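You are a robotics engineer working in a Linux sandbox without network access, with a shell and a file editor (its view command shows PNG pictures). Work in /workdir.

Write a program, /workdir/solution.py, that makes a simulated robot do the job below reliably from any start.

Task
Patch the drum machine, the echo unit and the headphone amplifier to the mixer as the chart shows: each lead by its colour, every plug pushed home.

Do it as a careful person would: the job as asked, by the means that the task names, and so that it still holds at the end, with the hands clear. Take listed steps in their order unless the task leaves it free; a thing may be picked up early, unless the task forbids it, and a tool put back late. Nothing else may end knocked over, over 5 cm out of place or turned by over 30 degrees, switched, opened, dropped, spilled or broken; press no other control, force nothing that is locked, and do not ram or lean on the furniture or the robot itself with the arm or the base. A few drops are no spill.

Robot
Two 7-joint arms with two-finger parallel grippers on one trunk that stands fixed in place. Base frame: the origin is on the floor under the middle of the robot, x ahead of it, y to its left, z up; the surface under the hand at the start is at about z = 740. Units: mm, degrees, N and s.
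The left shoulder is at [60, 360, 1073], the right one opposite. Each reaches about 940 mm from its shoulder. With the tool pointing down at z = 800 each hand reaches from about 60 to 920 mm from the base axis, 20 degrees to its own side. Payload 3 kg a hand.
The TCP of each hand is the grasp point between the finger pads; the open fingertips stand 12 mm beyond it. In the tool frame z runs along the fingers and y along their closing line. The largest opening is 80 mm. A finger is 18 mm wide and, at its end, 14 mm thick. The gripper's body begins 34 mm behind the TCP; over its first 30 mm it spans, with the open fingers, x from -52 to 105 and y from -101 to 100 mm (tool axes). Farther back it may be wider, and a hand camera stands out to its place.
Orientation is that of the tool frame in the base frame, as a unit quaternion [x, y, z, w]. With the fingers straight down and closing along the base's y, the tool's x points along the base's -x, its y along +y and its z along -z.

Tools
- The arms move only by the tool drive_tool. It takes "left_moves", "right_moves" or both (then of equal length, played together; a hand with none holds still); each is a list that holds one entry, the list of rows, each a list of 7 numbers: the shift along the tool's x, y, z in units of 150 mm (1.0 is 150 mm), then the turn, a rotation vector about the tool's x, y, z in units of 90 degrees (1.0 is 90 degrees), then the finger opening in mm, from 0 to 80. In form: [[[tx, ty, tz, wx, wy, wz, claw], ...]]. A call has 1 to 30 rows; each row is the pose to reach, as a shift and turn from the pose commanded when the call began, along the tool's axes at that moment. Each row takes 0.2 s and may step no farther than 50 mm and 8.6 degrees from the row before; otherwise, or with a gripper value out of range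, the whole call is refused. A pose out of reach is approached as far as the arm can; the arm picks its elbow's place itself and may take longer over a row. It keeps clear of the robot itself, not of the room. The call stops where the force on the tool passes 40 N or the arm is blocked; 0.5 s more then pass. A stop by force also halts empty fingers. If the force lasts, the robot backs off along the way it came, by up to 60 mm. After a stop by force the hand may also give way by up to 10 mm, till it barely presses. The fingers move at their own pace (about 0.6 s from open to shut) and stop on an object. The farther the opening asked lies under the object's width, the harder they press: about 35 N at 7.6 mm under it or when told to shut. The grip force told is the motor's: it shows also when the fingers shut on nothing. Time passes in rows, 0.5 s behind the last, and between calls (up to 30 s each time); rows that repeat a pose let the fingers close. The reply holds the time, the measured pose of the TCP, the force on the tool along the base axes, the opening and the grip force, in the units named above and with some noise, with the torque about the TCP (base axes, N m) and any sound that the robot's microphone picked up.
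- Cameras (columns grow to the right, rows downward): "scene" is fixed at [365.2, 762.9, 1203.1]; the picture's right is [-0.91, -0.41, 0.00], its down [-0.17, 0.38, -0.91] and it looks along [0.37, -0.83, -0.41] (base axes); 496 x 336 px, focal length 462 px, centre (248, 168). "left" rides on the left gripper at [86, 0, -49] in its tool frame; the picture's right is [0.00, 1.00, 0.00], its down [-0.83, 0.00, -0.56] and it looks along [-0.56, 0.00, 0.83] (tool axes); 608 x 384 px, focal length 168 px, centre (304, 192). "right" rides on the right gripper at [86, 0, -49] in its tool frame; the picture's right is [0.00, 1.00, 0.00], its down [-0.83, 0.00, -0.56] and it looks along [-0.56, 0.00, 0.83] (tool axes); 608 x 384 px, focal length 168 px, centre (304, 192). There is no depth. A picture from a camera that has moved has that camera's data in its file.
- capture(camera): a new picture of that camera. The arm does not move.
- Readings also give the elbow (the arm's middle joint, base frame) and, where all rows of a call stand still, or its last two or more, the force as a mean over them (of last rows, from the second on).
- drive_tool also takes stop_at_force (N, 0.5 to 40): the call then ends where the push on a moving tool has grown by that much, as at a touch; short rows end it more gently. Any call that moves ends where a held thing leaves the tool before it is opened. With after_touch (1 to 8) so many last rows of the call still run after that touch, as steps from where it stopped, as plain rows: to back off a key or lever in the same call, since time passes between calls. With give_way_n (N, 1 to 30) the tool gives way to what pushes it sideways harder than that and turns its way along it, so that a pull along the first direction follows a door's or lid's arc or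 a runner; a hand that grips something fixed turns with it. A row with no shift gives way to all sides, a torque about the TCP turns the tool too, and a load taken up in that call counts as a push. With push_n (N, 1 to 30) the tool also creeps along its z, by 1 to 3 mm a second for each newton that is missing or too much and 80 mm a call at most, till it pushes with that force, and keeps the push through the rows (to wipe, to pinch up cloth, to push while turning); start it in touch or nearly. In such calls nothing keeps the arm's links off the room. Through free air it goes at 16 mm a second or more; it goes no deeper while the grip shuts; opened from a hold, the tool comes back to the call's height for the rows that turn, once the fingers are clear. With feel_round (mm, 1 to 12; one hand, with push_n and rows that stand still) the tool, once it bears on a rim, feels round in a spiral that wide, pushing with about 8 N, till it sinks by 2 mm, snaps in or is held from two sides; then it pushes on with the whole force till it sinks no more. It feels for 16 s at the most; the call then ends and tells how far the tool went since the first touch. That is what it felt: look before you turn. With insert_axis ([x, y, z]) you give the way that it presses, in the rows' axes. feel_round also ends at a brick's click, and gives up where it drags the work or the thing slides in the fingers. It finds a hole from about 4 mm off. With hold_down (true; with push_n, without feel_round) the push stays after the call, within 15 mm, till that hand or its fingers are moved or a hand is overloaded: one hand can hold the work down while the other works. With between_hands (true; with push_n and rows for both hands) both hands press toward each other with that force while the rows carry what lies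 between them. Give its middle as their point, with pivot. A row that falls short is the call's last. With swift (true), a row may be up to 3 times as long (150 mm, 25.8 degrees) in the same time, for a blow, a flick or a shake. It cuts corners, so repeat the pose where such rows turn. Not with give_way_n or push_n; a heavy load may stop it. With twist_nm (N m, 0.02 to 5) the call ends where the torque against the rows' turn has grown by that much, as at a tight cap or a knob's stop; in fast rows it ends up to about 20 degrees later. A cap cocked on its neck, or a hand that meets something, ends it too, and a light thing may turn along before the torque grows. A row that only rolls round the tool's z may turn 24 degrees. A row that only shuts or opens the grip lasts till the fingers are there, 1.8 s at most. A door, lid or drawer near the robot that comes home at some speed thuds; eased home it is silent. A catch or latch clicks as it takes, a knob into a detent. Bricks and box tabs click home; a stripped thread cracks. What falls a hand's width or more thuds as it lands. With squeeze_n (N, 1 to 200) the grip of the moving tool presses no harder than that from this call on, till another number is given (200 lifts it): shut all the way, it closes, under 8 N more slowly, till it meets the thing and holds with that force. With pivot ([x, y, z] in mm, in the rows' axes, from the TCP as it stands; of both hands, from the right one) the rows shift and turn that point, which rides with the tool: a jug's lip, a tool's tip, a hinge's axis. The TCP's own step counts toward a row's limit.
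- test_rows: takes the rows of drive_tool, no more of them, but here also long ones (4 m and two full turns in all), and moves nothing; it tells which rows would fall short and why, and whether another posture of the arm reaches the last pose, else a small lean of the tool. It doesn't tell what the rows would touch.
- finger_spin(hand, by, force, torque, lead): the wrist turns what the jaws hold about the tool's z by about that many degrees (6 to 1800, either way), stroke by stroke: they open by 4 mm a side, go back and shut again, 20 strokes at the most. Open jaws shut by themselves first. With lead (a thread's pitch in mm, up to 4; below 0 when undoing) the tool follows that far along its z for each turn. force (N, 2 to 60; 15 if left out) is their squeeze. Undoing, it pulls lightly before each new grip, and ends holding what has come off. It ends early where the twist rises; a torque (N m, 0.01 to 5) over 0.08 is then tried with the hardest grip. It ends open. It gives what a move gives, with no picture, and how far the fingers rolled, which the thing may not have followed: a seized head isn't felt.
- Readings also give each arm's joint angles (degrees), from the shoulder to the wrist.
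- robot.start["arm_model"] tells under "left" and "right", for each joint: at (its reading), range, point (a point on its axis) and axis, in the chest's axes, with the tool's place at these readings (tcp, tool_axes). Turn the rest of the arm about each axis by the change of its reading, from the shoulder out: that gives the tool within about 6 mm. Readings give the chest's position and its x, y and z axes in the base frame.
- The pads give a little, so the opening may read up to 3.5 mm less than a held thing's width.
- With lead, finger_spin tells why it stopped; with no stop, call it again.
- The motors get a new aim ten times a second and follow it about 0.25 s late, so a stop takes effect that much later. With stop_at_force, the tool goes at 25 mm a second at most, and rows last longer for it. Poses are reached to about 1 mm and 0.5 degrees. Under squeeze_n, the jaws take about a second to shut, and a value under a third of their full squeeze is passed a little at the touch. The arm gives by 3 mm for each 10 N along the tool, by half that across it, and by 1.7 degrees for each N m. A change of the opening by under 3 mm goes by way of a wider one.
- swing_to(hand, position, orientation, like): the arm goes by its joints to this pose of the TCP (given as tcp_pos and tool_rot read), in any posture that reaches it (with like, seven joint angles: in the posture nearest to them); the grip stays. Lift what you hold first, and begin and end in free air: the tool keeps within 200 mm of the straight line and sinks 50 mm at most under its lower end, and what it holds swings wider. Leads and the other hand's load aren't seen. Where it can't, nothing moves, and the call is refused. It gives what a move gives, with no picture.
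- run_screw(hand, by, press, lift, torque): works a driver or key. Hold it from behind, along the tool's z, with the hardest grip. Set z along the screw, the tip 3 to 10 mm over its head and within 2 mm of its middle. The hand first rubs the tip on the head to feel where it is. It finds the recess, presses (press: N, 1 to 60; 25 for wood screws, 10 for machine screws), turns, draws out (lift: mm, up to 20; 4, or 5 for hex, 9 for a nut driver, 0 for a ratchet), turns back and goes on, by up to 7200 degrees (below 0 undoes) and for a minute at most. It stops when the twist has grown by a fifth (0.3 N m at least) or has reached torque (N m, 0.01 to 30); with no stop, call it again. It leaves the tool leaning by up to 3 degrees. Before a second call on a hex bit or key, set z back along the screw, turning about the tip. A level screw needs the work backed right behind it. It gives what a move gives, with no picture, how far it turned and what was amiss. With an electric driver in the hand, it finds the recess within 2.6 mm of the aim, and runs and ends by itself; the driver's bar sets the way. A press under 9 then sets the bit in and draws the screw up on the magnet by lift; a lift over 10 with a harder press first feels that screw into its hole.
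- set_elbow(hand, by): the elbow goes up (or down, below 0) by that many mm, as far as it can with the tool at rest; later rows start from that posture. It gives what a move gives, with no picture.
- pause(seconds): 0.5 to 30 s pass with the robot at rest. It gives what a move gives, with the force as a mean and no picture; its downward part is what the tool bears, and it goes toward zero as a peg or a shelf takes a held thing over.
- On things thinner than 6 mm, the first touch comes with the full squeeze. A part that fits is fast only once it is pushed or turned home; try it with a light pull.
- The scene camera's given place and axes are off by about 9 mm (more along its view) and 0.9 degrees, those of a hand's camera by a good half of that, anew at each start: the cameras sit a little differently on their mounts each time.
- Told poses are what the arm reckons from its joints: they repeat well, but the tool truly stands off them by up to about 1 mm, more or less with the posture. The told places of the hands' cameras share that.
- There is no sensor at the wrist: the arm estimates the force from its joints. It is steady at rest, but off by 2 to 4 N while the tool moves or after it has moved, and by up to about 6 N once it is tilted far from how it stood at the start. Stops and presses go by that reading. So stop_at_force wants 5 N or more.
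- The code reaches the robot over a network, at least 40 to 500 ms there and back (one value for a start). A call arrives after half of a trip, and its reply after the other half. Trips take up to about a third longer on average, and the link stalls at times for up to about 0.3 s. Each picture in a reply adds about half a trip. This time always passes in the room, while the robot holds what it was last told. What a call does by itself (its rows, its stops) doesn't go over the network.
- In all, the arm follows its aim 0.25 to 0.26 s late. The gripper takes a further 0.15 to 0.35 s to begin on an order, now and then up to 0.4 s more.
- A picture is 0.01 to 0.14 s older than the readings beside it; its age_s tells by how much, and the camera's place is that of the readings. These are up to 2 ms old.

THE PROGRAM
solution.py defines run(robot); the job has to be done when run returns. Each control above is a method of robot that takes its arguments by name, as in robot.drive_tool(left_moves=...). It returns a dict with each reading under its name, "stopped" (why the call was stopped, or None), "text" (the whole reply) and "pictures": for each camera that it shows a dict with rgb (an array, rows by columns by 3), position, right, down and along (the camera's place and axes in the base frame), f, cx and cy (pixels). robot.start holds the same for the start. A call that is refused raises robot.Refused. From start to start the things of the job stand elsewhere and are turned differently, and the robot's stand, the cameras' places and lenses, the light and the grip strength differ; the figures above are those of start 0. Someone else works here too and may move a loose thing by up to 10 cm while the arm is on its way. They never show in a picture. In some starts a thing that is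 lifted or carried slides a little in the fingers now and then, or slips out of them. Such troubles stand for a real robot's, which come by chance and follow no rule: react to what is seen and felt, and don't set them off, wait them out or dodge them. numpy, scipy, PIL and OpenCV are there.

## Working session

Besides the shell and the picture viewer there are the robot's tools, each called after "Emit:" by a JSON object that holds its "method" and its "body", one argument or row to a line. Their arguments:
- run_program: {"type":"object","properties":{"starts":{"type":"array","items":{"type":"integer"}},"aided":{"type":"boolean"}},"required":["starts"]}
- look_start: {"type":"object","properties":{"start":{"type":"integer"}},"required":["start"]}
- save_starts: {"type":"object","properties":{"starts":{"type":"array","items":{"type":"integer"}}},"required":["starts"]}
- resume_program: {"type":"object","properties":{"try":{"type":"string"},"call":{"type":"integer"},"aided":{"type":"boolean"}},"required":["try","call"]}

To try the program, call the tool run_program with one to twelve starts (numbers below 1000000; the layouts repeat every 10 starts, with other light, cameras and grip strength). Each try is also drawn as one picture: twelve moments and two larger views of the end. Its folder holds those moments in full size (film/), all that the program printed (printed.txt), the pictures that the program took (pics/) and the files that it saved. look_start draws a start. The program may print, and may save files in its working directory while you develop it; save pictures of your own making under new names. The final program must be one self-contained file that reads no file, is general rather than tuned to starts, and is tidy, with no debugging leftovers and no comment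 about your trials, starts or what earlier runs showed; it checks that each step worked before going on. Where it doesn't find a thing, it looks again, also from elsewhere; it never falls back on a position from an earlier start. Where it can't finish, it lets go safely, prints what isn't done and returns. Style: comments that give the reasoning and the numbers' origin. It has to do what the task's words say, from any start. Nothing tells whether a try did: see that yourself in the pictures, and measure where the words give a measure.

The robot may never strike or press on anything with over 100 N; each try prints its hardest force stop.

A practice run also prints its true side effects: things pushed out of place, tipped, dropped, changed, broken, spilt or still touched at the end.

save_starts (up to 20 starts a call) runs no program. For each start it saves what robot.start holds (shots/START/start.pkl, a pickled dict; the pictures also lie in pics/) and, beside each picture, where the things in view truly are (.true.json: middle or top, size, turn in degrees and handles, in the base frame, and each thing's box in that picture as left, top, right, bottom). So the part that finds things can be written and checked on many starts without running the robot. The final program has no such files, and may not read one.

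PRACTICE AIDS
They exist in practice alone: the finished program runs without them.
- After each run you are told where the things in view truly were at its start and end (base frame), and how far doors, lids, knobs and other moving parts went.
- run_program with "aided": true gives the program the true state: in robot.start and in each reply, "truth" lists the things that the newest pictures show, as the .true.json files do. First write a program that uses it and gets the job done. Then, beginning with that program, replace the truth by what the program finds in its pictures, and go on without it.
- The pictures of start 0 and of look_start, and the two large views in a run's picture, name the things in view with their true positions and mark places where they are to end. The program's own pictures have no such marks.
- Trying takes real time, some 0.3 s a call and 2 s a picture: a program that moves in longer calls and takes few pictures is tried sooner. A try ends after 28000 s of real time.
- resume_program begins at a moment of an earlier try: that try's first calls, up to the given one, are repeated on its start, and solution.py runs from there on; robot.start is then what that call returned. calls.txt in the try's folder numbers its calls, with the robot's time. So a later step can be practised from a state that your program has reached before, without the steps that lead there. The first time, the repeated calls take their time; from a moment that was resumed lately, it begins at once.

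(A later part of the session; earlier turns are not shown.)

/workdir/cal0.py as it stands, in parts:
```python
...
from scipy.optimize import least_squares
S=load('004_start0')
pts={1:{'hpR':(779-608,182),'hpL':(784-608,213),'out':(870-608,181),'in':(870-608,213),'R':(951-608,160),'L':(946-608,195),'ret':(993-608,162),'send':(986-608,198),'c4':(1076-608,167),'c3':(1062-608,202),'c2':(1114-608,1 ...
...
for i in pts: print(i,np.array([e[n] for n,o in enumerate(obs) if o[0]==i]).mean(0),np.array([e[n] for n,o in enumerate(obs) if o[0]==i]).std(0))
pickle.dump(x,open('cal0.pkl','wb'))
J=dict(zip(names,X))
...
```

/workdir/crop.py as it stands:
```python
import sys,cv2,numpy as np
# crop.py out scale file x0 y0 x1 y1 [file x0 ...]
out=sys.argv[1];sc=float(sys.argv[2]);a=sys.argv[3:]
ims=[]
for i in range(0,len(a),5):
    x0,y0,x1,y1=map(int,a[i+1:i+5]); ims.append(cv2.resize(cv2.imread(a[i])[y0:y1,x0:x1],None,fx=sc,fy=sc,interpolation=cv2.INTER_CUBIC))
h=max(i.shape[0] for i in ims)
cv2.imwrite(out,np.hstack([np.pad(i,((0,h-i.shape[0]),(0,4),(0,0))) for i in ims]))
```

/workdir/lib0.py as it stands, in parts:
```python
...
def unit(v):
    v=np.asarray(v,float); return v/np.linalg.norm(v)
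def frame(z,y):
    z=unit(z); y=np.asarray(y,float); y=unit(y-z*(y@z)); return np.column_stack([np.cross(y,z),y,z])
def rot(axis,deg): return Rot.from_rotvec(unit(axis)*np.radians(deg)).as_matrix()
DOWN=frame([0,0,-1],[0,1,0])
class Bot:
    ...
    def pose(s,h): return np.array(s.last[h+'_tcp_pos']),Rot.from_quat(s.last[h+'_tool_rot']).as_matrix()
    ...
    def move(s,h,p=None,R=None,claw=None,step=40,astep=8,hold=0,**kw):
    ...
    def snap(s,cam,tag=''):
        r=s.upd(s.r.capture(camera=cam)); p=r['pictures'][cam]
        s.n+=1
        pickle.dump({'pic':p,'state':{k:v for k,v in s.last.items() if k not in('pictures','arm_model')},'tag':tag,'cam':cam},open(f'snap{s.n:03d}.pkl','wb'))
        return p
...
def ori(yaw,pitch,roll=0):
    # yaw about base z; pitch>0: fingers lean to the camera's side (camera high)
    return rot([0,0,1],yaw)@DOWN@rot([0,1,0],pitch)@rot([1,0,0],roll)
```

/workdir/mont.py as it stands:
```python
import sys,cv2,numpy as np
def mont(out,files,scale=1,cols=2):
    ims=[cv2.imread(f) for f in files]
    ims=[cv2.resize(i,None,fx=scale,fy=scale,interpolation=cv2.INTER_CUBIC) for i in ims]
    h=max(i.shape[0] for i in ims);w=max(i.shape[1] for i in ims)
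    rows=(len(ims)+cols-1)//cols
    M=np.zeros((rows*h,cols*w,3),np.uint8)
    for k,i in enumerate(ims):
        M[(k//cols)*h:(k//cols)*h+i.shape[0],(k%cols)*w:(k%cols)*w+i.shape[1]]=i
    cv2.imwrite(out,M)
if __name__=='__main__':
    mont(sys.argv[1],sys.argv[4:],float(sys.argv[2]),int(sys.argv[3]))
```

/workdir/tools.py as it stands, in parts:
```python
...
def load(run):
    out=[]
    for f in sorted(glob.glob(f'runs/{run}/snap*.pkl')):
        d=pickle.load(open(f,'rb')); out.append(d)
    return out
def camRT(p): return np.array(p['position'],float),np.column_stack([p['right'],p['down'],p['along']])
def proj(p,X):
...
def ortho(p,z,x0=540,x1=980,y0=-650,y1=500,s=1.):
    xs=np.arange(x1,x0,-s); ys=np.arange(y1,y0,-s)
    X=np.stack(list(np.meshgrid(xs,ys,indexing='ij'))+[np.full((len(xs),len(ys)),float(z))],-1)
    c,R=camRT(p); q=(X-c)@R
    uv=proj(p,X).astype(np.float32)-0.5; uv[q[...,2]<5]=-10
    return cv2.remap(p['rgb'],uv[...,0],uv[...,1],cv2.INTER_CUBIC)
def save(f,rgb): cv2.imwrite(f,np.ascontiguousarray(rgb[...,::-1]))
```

```bash
cd /workdir; cat > t1.py <<'E'
from tools import *
S=load('004_start0'); x=pickle.load(open('cal0.pkl','rb'))
def fix(p,x):
    c,R=camRT(p); R2=R@Rot.from_rotvec(x[3:]/100).as_matrix()
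    return {**p,'position':c+R@x[:3],'right':R2[:,0],'down':R2[:,1],'along':R2[:,2]}
def cam(x,i): return fix(S[i]['pic'],x[:6] if S[i]['cam']=='left' else x[6:12])
a=ortho(cam(x,2),785.5,550,760,30,250,.4); b=ortho(cam(x,1),790.5,550,760,-240,30,.4); c=ortho(cam(x,3),785,550,760,-480,-240,.4)
im=np.hstack([a,b,c]).copy()
for xx in range(560,760,20):
    r=int((760-xx)/.4); im[r,::4]=(255,0,0); cv2.putText(im,str(xx),(0,r),0,.4,(255,0,0))
for yy in range(-480,250,20):
    r=int((250-yy)/.4); im[::4,min(r,im.shape[1]-1)]=(255,0,0); cv2.putText(im,str(yy),(r,10),0,.4,(255,0,0))
save('v/a.png',im)
E
python3 t1.py
```

```text
(no output)
```

View /workdir/v/a.png

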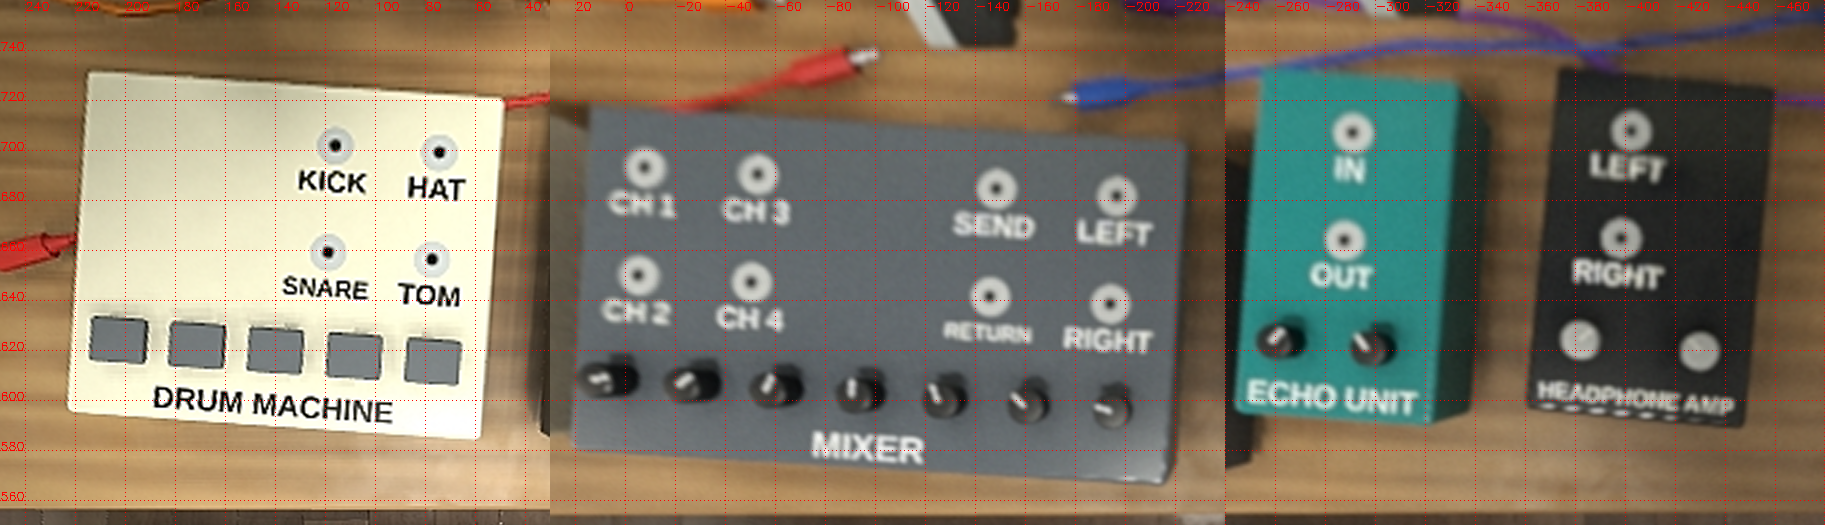

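```bash
cd /workdir; cat lib0.py > solution.py; cat >> solution.py <<'E'
def tr(b,col):
    return [(t['centre'],t.get('tilt')) for t in b.last.get('truth',[]) if t['name'].startswith(col+' jack')]
def run(robot):
    b=Bot(robot)
    b.move('right',[650,-620,850],DOWN,claw=0)
    for t in (45,55,65,75,85):
        R=ori(-90,t)
        b.move('right',[640,-540,830],R); b.move('right',[640,-540,800],R)
        r=b.move('right',[640,-540,735],R,step=2.5,stop_at_force=6)
        print('support',t,b.pose('right')[0],r['right_wrist_torque'])
    b.move('right',[640,-540,900],ori(-90,40))
    b.move('right',[600,-300,1000],DOWN)
    # cable pick
    R=ori(-90,0)
    b.move('left',[803,290,800],R,claw=24); b.snap('left')
    b.move('left',[803,290,753.5],R,step=10,hold=1)
    r=b.move('left',claw=0,hold=3); print('grip',r['left_grip_width'],r['left_gripper_force'])
    b.move('left',[780,290,830],R); b.snap('left'); b.snap('scene'); print(tr(b,'orange'),b.pose('left')[0])
    b.move('left',[650,200,950],R); b.snap('left'); b.snap('scene'); print(tr(b,'orange'),b.pose('left')[0])
    b.move('left',[650,200,1050],R); b.snap('left'); b.snap('scene'); print(tr(b,'orange'),b.pose('left')[0])
    b.move('left',[650,200,1050],ori(-90,-50)); b.snap('left'); b.snap('scene'); print(tr(b,'orange'),b.pose('left')[0])
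    b.move('left',[803,100,900],R);b.move('left',[803,400,760],R); b.move('left',claw=30,hold=3)
    b.move('left',[700,300,850],R); b.snap('scene')
    # red plug
    R=ori(-90+15,0)
    b.move('left',[669,277,790],R); b.move('left',[669,277,753.5],R,step=10,hold=1)
    r=b.move('left',claw=0,hold=3); print('grip',r['left_grip_width'],r['left_gripper_force']);b.snap('left')
    for k in range(1,9):
        r=b.move('left',[669+15*k,285,765],R,step=5,hold=2); print(b.pose('left')[0],r['left_ft_force'])
        if k%2==0: b.snap('scene'); print(tr(b,'red'))
    b.snap('left')
E
```

```text
(no output)
```

Emit:
{"method": "run_program", "body": {
  "starts": [0],
  "aided": true
}}

```text
start 0: the program ran to its end; ended at 79 s after 56 calls; force stops 0; side effects: mix red lead a is still touched; picture: runs/005_start0/film.png
truly, at the start (base frame, mm): red patch lead middle [716.0, 115.0, 743.0]; red jack plug middle [669.0, 277.0, 747.0], turned 109.0 degrees; red jack plug middle [763.0, -48.0, 746.0], turned -1.0 degrees; orange patch lead middle [800.0, 170.0, 743.0]; orange jack plug middle [803.0, 339.0, 746.0], turned 178.0 degrees; orange jack plug middle [797.0, 1.0, 746.0], turned 0.0 degrees; yellow patch lead middle [871.0, 90.0, 745.0]; yellow jack plug middle [928.0, 249.0, 746.0], turned 165.0 degrees; yellow jack plug middle [811.0, -69.0, 746.0], turned -19.0 degrees; green patch lead middle [870.0, 127.0, 743.0]; green jack plug middle [871.0, 293.0, 746.0], turned -21.0 degrees; green jack plug middle [860.0, -39.0, 746.0], turned -47.0 degrees; blue patch lead middle [767.0, -347.0, 744.0]; blue jack plug middle [749.0, -179.0, 746.0], turned -178.0 degrees; blue jack plug middle [783.0, -515.0, 746.0], turned -6.0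 degrees; purple patch lead middle [766.0, -368.0, 743.0]
truly, at the end (base frame, mm): red patch lead middle [759.0, 133.0, 745.0]; red jack plug middle [789.0, 285.0, 759.0], turned 115.0 degrees; red jack plug middle [798.0, -24.0, 746.0], turned 21.0 degrees; orange patch lead middle [800.0, 291.0, 754.0]; orange jack plug middle [795.0, 443.0, 746.0], turned -143.0 degrees; orange jack plug middle [750.0, 139.0, 796.0], turned -24.0 degrees; yellow patch lead middle [871.0, 90.0, 745.0]; yellow jack plug middle [928.0, 249.0, 746.0], turned 165.0 degrees; yellow jack plug middle [811.0, -69.0, 746.0], turned -20.0 degrees; green patch lead middle [870.0, 127.0, 743.0]; green jack plug middle [871.0, 293.0, 746.0], turned -21.0 degrees; green jack plug middle [860.0, -39.0, 746.0], turned -47.0 degrees; blue patch lead middle [767.0, -347.0, 744.0]; blue jack plug middle [749.0, -179.0, 746.0], turned -178.0 degrees; blue jack plug middle [783.0, -515.0, 746.0], turned -6.0 degrees; purple patch lead middle [766.0, -368.0, 743.0]
move right [ 640. -540.  735.] stopped stopped in row 21 (right hand): the force on the tool changed by as much as was asked; the commanded pose now lies on the row's line, as far along as the tool got err 20.503170486536956 [ 639.7 -539.8  755.5]
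support 45 [ 639.7 -539.8  755.5] [-0.43, -0.15, -0.07]
move right [ 640. -540.  735.] stopped stopped in row 19 (right hand): the force on the tool changed by as much as was asked; the commanded pose now lies on the row's line, as far along as the tool got err 22.307622015804327 [ 639.5 -539.7  757.3]
support 55 [ 639.5 -539.7  757.3] [-0.47, -0.1, 0.05]
move right [ 640. -540.  735.] stopped stopped in row 15 (right hand): the force on the tool changed by as much as was asked; the commanded pose now lies on the row's line, as far along as the tool got err 33.90191734990808 [ 639.7 -539.8  768.9]
support 65 [ 639.7 -539.8  768.9] [-0.45, -0.05, 0.07]
move right [ 640. -540.  735.] stopped stopped in row 11 (right hand): the force on the tool changed by as much as was asked; the commanded pose now lies on the row's line, as far along as the tool got err 44.31444459767036 [ 640.8 -540.8  779.3]
support 75 [ 640.8 -540.8  779.3] [-0.53, -0.08, 0.09]
move right [ 640. -540.  735.] stopped stopped in row 7 (right hand): the force on the tool changed by as much as was asked; the commanded pose now lies on the row's line, as far along as the tool got err 53.101600729168254 [ 640.4 -540.1  788.1]
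support 85 [ 640.4 -540.1  788.1] [-0.85, -0.01, 0.15]
grip 2.4 34.6
[([778.0, 339.0, 816.0], 81), ([796.0, 15.0, 746.0], 90)] [779.3 290.  830.2]
[([649.0, 249.0, 936.0], 80), ([767.0, 38.0, 753.0], 61)] [650.4 200.4 949.9]
[([649.0, 249.0, 1035.0], 80), ([738.0, 186.0, 788.0], 25)] [ 650.3  200.2 1049.4]
[([649.0, 221.0, 1005.0], 34), ([725.0, 153.0, 805.0], 22)] [ 649.8  199.  1051.5]
grip 10.8 35.0
[682.9 283.3 764.5] [-1.2, -2.5, -1.4]
[699.2 286.9 765.4] [0.2, -1.1, -0.1]
[([700.0, 286.0, 759.0], 94), ([794.0, -36.0, 746.0], 90)]
[714.1 285.1 764.8] [-1.2, 0.8, 0.5]
[729.  284.2 765.4] [-2.5, -1.1, 0.2]
[([729.0, 284.0, 759.0], 94), ([794.0, -35.0, 746.0], 90)]
[743.4 284.8 765. ] [-3.4, -1.1, 0.2]
[759.2 284.  764.2] [-3.0, -4.4, -0.2]
[([759.0, 284.0, 758.0], 94), ([799.0, -32.0, 746.0], 90)]
[773.3 284.9 764.6] [-4.0, -4.6, -1.4]
[788.8 285.9 765.4] [-5.2, -4.0, -1.6]
[([789.0, 285.0, 759.0], 94), ([798.0, -24.0, 746.0], 90)]
```

```bash
cd /workdir; P=runs/005_start0/pics; python3 mont.py v/a.png 0.8 4 $(ls $P/*left.png | tail -n +2); python3 mont.py v/b.png 1 4 $(ls $P/*scene.png | tail -n +2)
```

```text
(no output)
```

View /workdir/v/a.png

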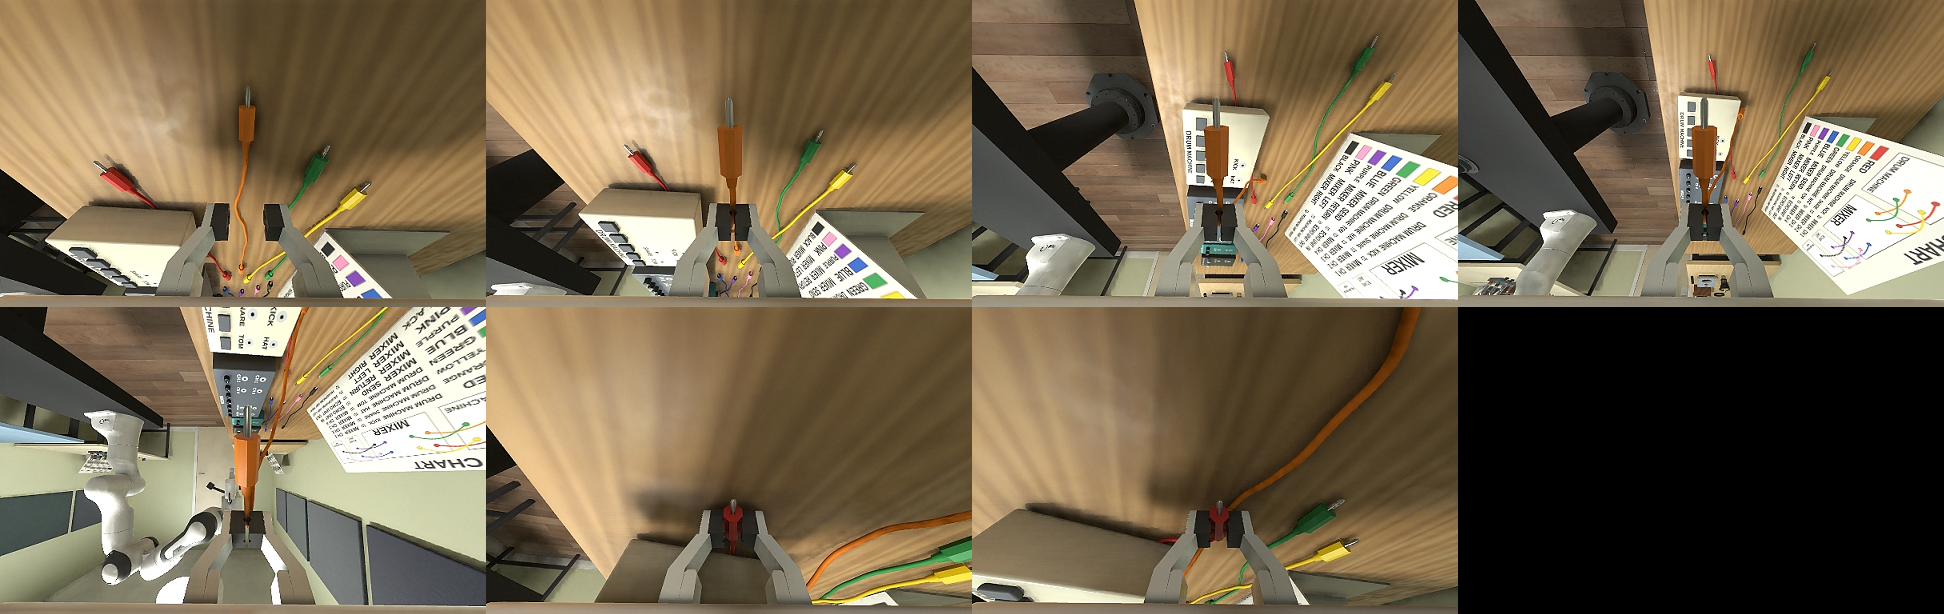

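View /workdir/v/b.png

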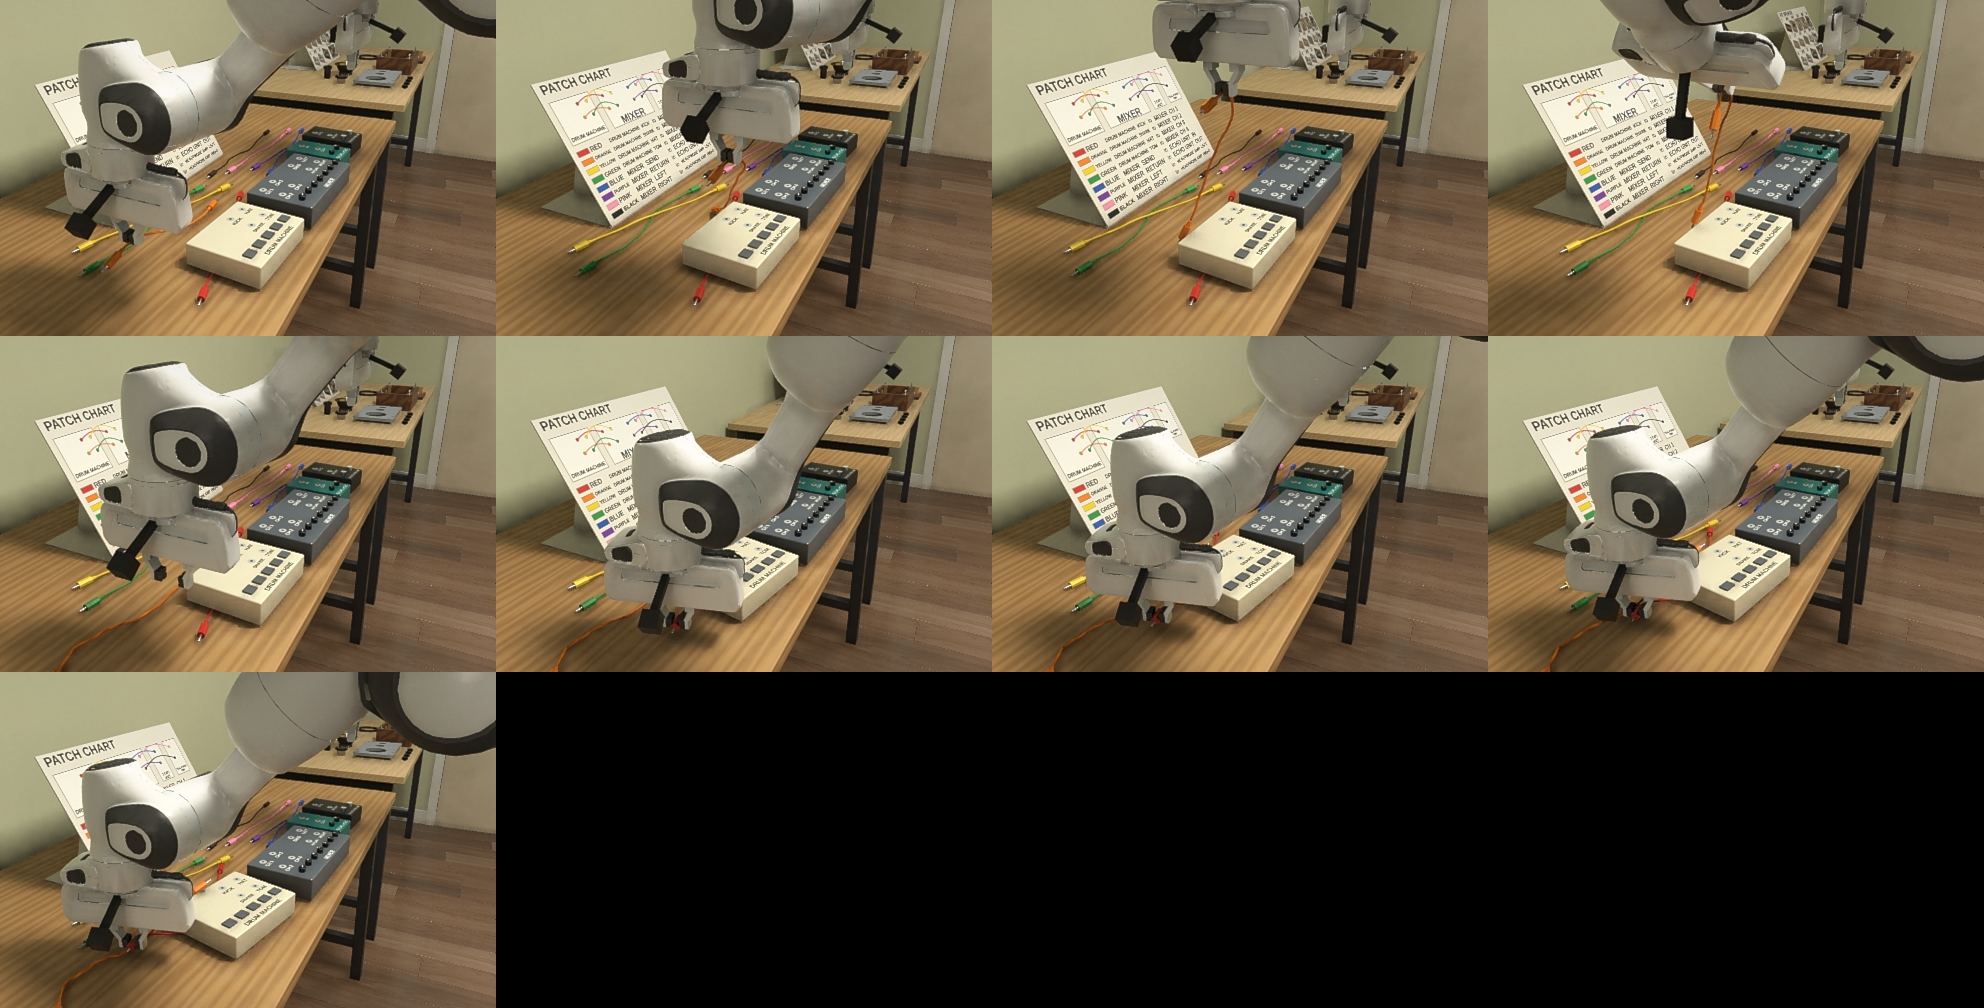

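```bash
cd /workdir; P=runs/005_start0/pics; L=($(ls $P/*scene.png)); ls runs/005_start0/film; python3 crop.py v/a.png 3.5 ${L[0]} 150 170 330 320 ${L[-1]} 100 170 330 320
```

```text
00_0s.png
01_11s.png
02_17s.png
03_28s.png
04_43s.png
05_46s.png
06_47s.png
07_56s.png
08_67s.png
09_72s.png
10_75s.png
11_79s.png
```

View /workdir/v/a.png

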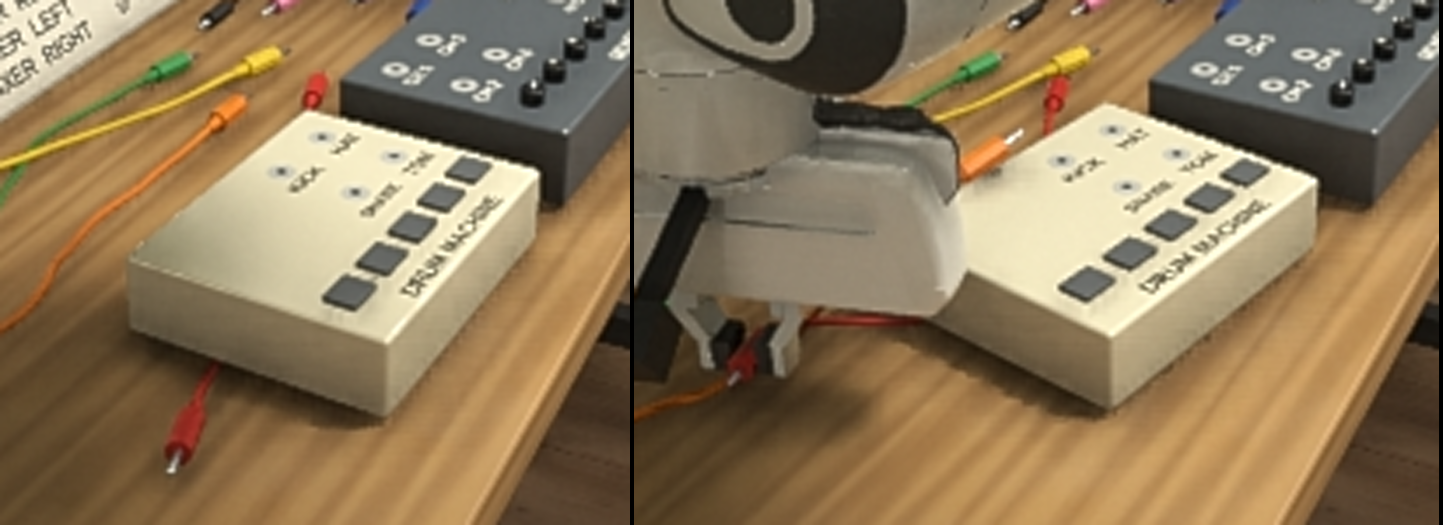

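View /workdir/runs/005_start0/film.png

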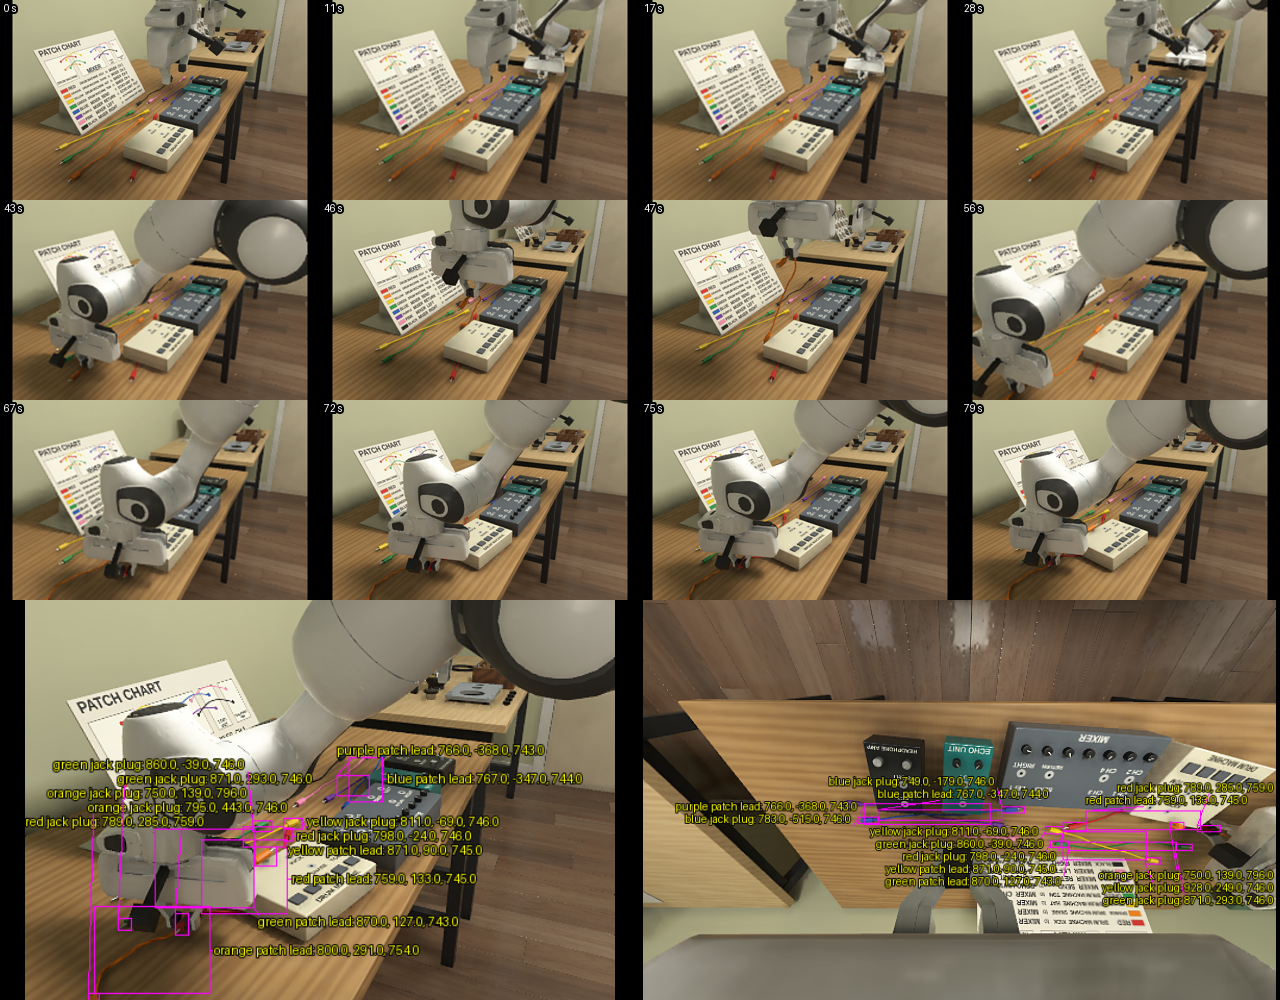

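```bash
cd /workdir
cat lib0.py > solution.py; cat >> solution.py <<'E'
def tr(b,col):
    return [(t['centre'],t.get('tilt')) for t in b.last.get('truth',[]) if t['name'].startswith(col+' jack')]
def run(robot):
    b=Bot(robot)
    # look under the drum machine from the front
    R=ori(0,-45)
    b.move('left',[600,330,850],R); b.move('left',[590,330,779],R,step=15);b.snap('left')
    b.move('left',[580,330,820],R); R=ori(-50,-40); b.move('left',[590,270,820],R); b.move('left',[590,270,772],R,step=15); b.snap('left')
    b.move('left',[590,300,900],R)
    # pick orange plug, tip to the camera's side
    R=ori(-90,0)
    b.move('left',[803,337,800],R,claw=30); b.snap('left')
    b.move('left',[803,337,753],R,step=10,hold=1)
    r=b.move('left',claw=0,hold=3); print('grip',r['left_grip_width'],r['left_gripper_force'])
    b.move('left',[790,330,900],R); b.snap('left'); print(tr(b,'orange'),b.pose('left')[0])
    b.move('left',[640,200,1080],ori(-90,0)); 
    b.move('left',[600,100,1080],ori(0,0)); 
    b.move('left',[600,100,1080],ori(80,0)); b.snap('left'); b.snap('scene'); print(tr(b,'orange'),b.pose('left'))
    b.move('right',[600,-100,1080],ori(0,0,-80),claw=30); b.snap('right'); b.snap('scene')
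    b.move('right',[600,-50,1000],ori(0,0,-80)@rot([0,0,1],90),claw=30); b.snap('right'); b.snap('scene'); print(b.pose('right'))
E
```

```text
(no output)
```

```bash
cd /workdir; cat > kin.py <<'E'
import numpy as np,pickle
from scipy.spatial.transform import Rotation as Rot
from lib0 import *
st=pickle.load(open('shots/0/start.pkl','rb'))
def rodr(a,t):
    K=np.array([[0,-a[2],a[1]],[a[2],0,-a[0]],[-a[1],a[0],0]]); return np.eye(3)+np.sin(t)*K+(1-np.cos(t))*K@K
class Arm:
    def __init__(s,st,h):
        m=st['arm_model'][h]; c=np.array(st['chest position']); s.q0=np.radians(m['at']); s.lim=np.radians(m['range'])
        s.P=np.array(m['point'])+c; s.A=np.array([unit(a) for a in m['axis']]); s.t=np.array(m['tcp'])+c; s.R=np.array(m['tool_axes']).T
    def fk(s,q):
        R=np.eye(3);t=np.zeros(3);P=[];A=[]
        for i in range(7):
            p=R@s.P[i]+t;a=R@s.A[i];P.append(p);A.append(a)
            Q=rodr(a,q[i]-s.q0[i]);R=Q@R;t=Q@(t-p)+p
        return R@s.t+t,R@s.R,np.array(P),np.array(A)
if __name__=='__main__':
    for h in('left','right'):
        a=Arm(st,h); p,R,P,A=a.fk(np.zeros(7)); print(h,p,R,P,A,sep='\n')
    print(ori(0,0,-80))
E
python3 kin.py | tail -4
```

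```text
 [ 0.  0.  1.]]
[[-1.    0.    0.  ]
 [ 0.    0.17  0.98]
 [ 0.    0.98 -0.17]]
```

Emit:
{"method": "run_program", "body": {
  "starts": [0],
  "aided": true
}}

```text
start 0: the program ran to its end; ended at 34 s after 25 calls; force stops 0; side effects: mix orange lead a is still touched; picture: runs/006_start0/film.png
truly, at the start (base frame, mm): red patch lead middle [716.0, 115.0, 743.0]; red jack plug middle [669.0, 277.0, 747.0], turned 109.0 degrees; red jack plug middle [763.0, -48.0, 746.0], turned -1.0 degrees; orange patch lead middle [800.0, 170.0, 743.0]; orange jack plug middle [803.0, 339.0, 746.0], turned 178.0 degrees; orange jack plug middle [797.0, 1.0, 746.0], turned 0.0 degrees; yellow patch lead middle [871.0, 90.0, 745.0]; yellow jack plug middle [928.0, 249.0, 746.0], turned 165.0 degrees; yellow jack plug middle [811.0, -69.0, 746.0], turned -19.0 degrees; green patch lead middle [870.0, 127.0, 743.0]; green jack plug middle [871.0, 293.0, 746.0], turned -21.0 degrees; green jack plug middle [860.0, -39.0, 746.0], turned -47.0 degrees; blue patch lead middle [767.0, -347.0, 744.0]; blue jack plug middle [749.0, -179.0, 746.0], turned -178.0 degrees; blue jack plug middle [783.0, -515.0, 746.0], turned -6.0 degrees; purple patch lead middle [766.0, -368.0, 743.0]
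truly, at the end (base frame, mm): red patch lead middle [716.0, 115.0, 743.0]; red jack plug middle [669.0, 277.0, 747.0], turned 109.0 degrees; red jack plug middle [763.0, -48.0, 746.0], turned -1.0 degrees; orange patch lead middle [651.0, 149.0, 953.0]; orange jack plug middle [600.0, 97.0, 1073.0], turned 7.0 degrees; orange jack plug middle [721.0, 131.0, 802.0], turned 67.0 degrees; yellow patch lead middle [871.0, 90.0, 745.0]; yellow jack plug middle [928.0, 249.0, 746.0], turned 165.0 degrees; yellow jack plug middle [811.0, -69.0, 746.0], turned -19.0 degrees; green patch lead middle [870.0, 127.0, 743.0]; green jack plug middle [871.0, 293.0, 746.0], turned -21.0 degrees; green jack plug middle [860.0, -39.0, 746.0], turned -47.0 degrees; blue patch lead middle [767.0, -347.0, 744.0]; purple patch lead middle [766.0, -368.0, 743.0]; purple jack plug middle [797.0, -203.0, 746.0], turned -128.0 degrees; pink patch lead middle [830.0, -328.0, 743.0]
grip 10.8 35.3
[([790.0, 333.0, 892.0], 90), ([796.0, 37.0, 748.0], 78)] [789.7 330.9 899.6]
[([600.0, 97.0, 1073.0], 90), ([721.0, 130.0, 802.0], 33)] (array([ 600.4,  100.3, 1080. ]), array([[-0.17, -0.99,  0.  ],
       [-0.99,  0.17, -0.  ],
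       [-0.  , -0.  , -1.  ]]))
(array([600.9, -50.8, 999.2]), array([[-0.  ,  1.  , -0.  ],
       [ 0.17,  0.  ,  0.98],
       [ 0.98,  0.  , -0.17]]))
```

```bash
cd /workdir; R=$(ls -d runs/*|tail -1); P=$R/pics; python3 mont.py v/a.png 1 3 $(ls $P/*.png | tail -n +4)
```

```text
(no output)
```

View /workdir/v/a.png

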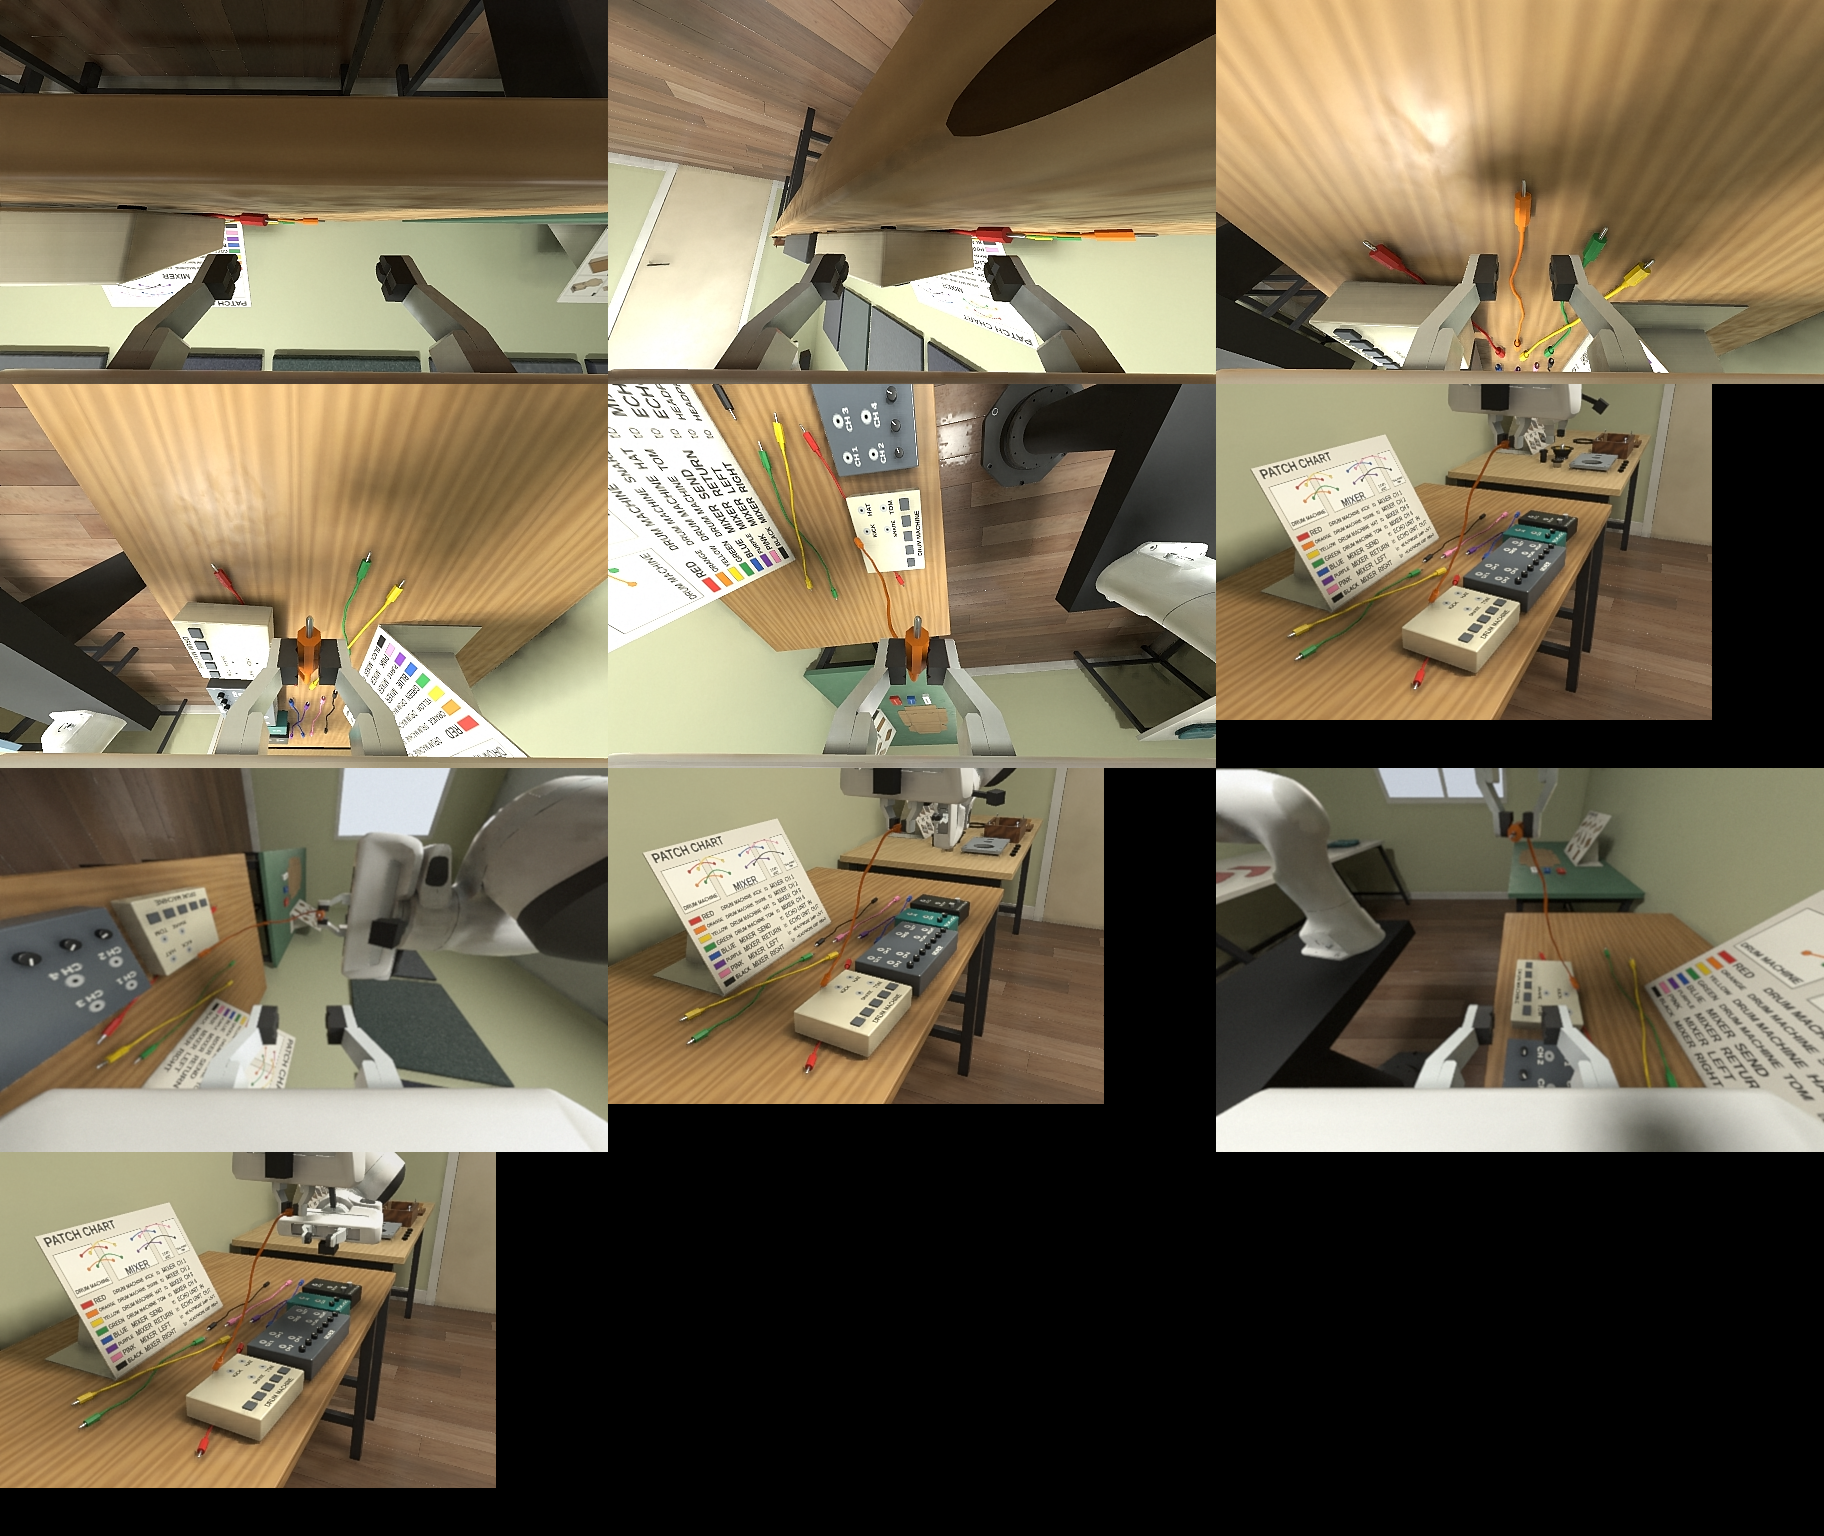

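```bash
cd /workdir; P=runs/006_start0/pics; L=($(ls $P/*left.png)); python3 crop.py v/a.png 5 ${L[1]} 90 190 280 250 ${L[4]} 280 220 340 310
cat lib0.py > solution.py; cat >> solution.py <<'E'
def tr(b,col):
    return [(t['centre'],t.get('tilt')) for t in b.last.get('truth',[]) if t['name'].startswith(col+' jack')]
def F(b): return b.last['left_ft_force'],b.last['right_ft_force'],b.last['left_grip_width'],b.last['right_grip_width']
def run(robot):
    b=Bot(robot)
    R=ori(-90,0)
    b.move('left',[803,339,800],R,claw=30)
    b.move('left',[803,339,753],R,step=10,hold=1)
    r=b.move('left',claw=0,hold=3); print('grip',r['left_grip_width'],r['left_gripper_force'])
    b.move('left',[790,330,900],R); b.snap('left'); print(tr(b,'orange'),b.pose('left')[0])
    # plug centre in tool frame (0,0,7), axis +x.  Present: axis a pointing -y and down
    a=unit([0.3,-1,-0.9]); C=np.array([620,100,950.])
    yB=unit(np.cross(a,[0,0,1])); 
    def Rb(phi):
        R0=frame(a,yB)   # tool z along the plug
        return R0@rot([0,1,0],-phi)
    for sgn in (1,-1):
        yB=-yB
        if Rb(90)[2,2]<0: break
    print(Rb(90),Rb(30))
    b.move('left',[700,250,950],ori(0,0))
    b.move('left',C-Rb(90)@[0,0,7],Rb(90)); b.snap('left'); print(tr(b,'orange'),b.pose('left')[0])
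    # vise: horizontal, perpendicular to the plug, closing within the left hand's x-z plane
    zA=unit(np.array(yB)); zA=zA if zA[0]>0 else -zA
    print('zA',zA)
    b.snap('scene')
E
```

```text
(no output)
```

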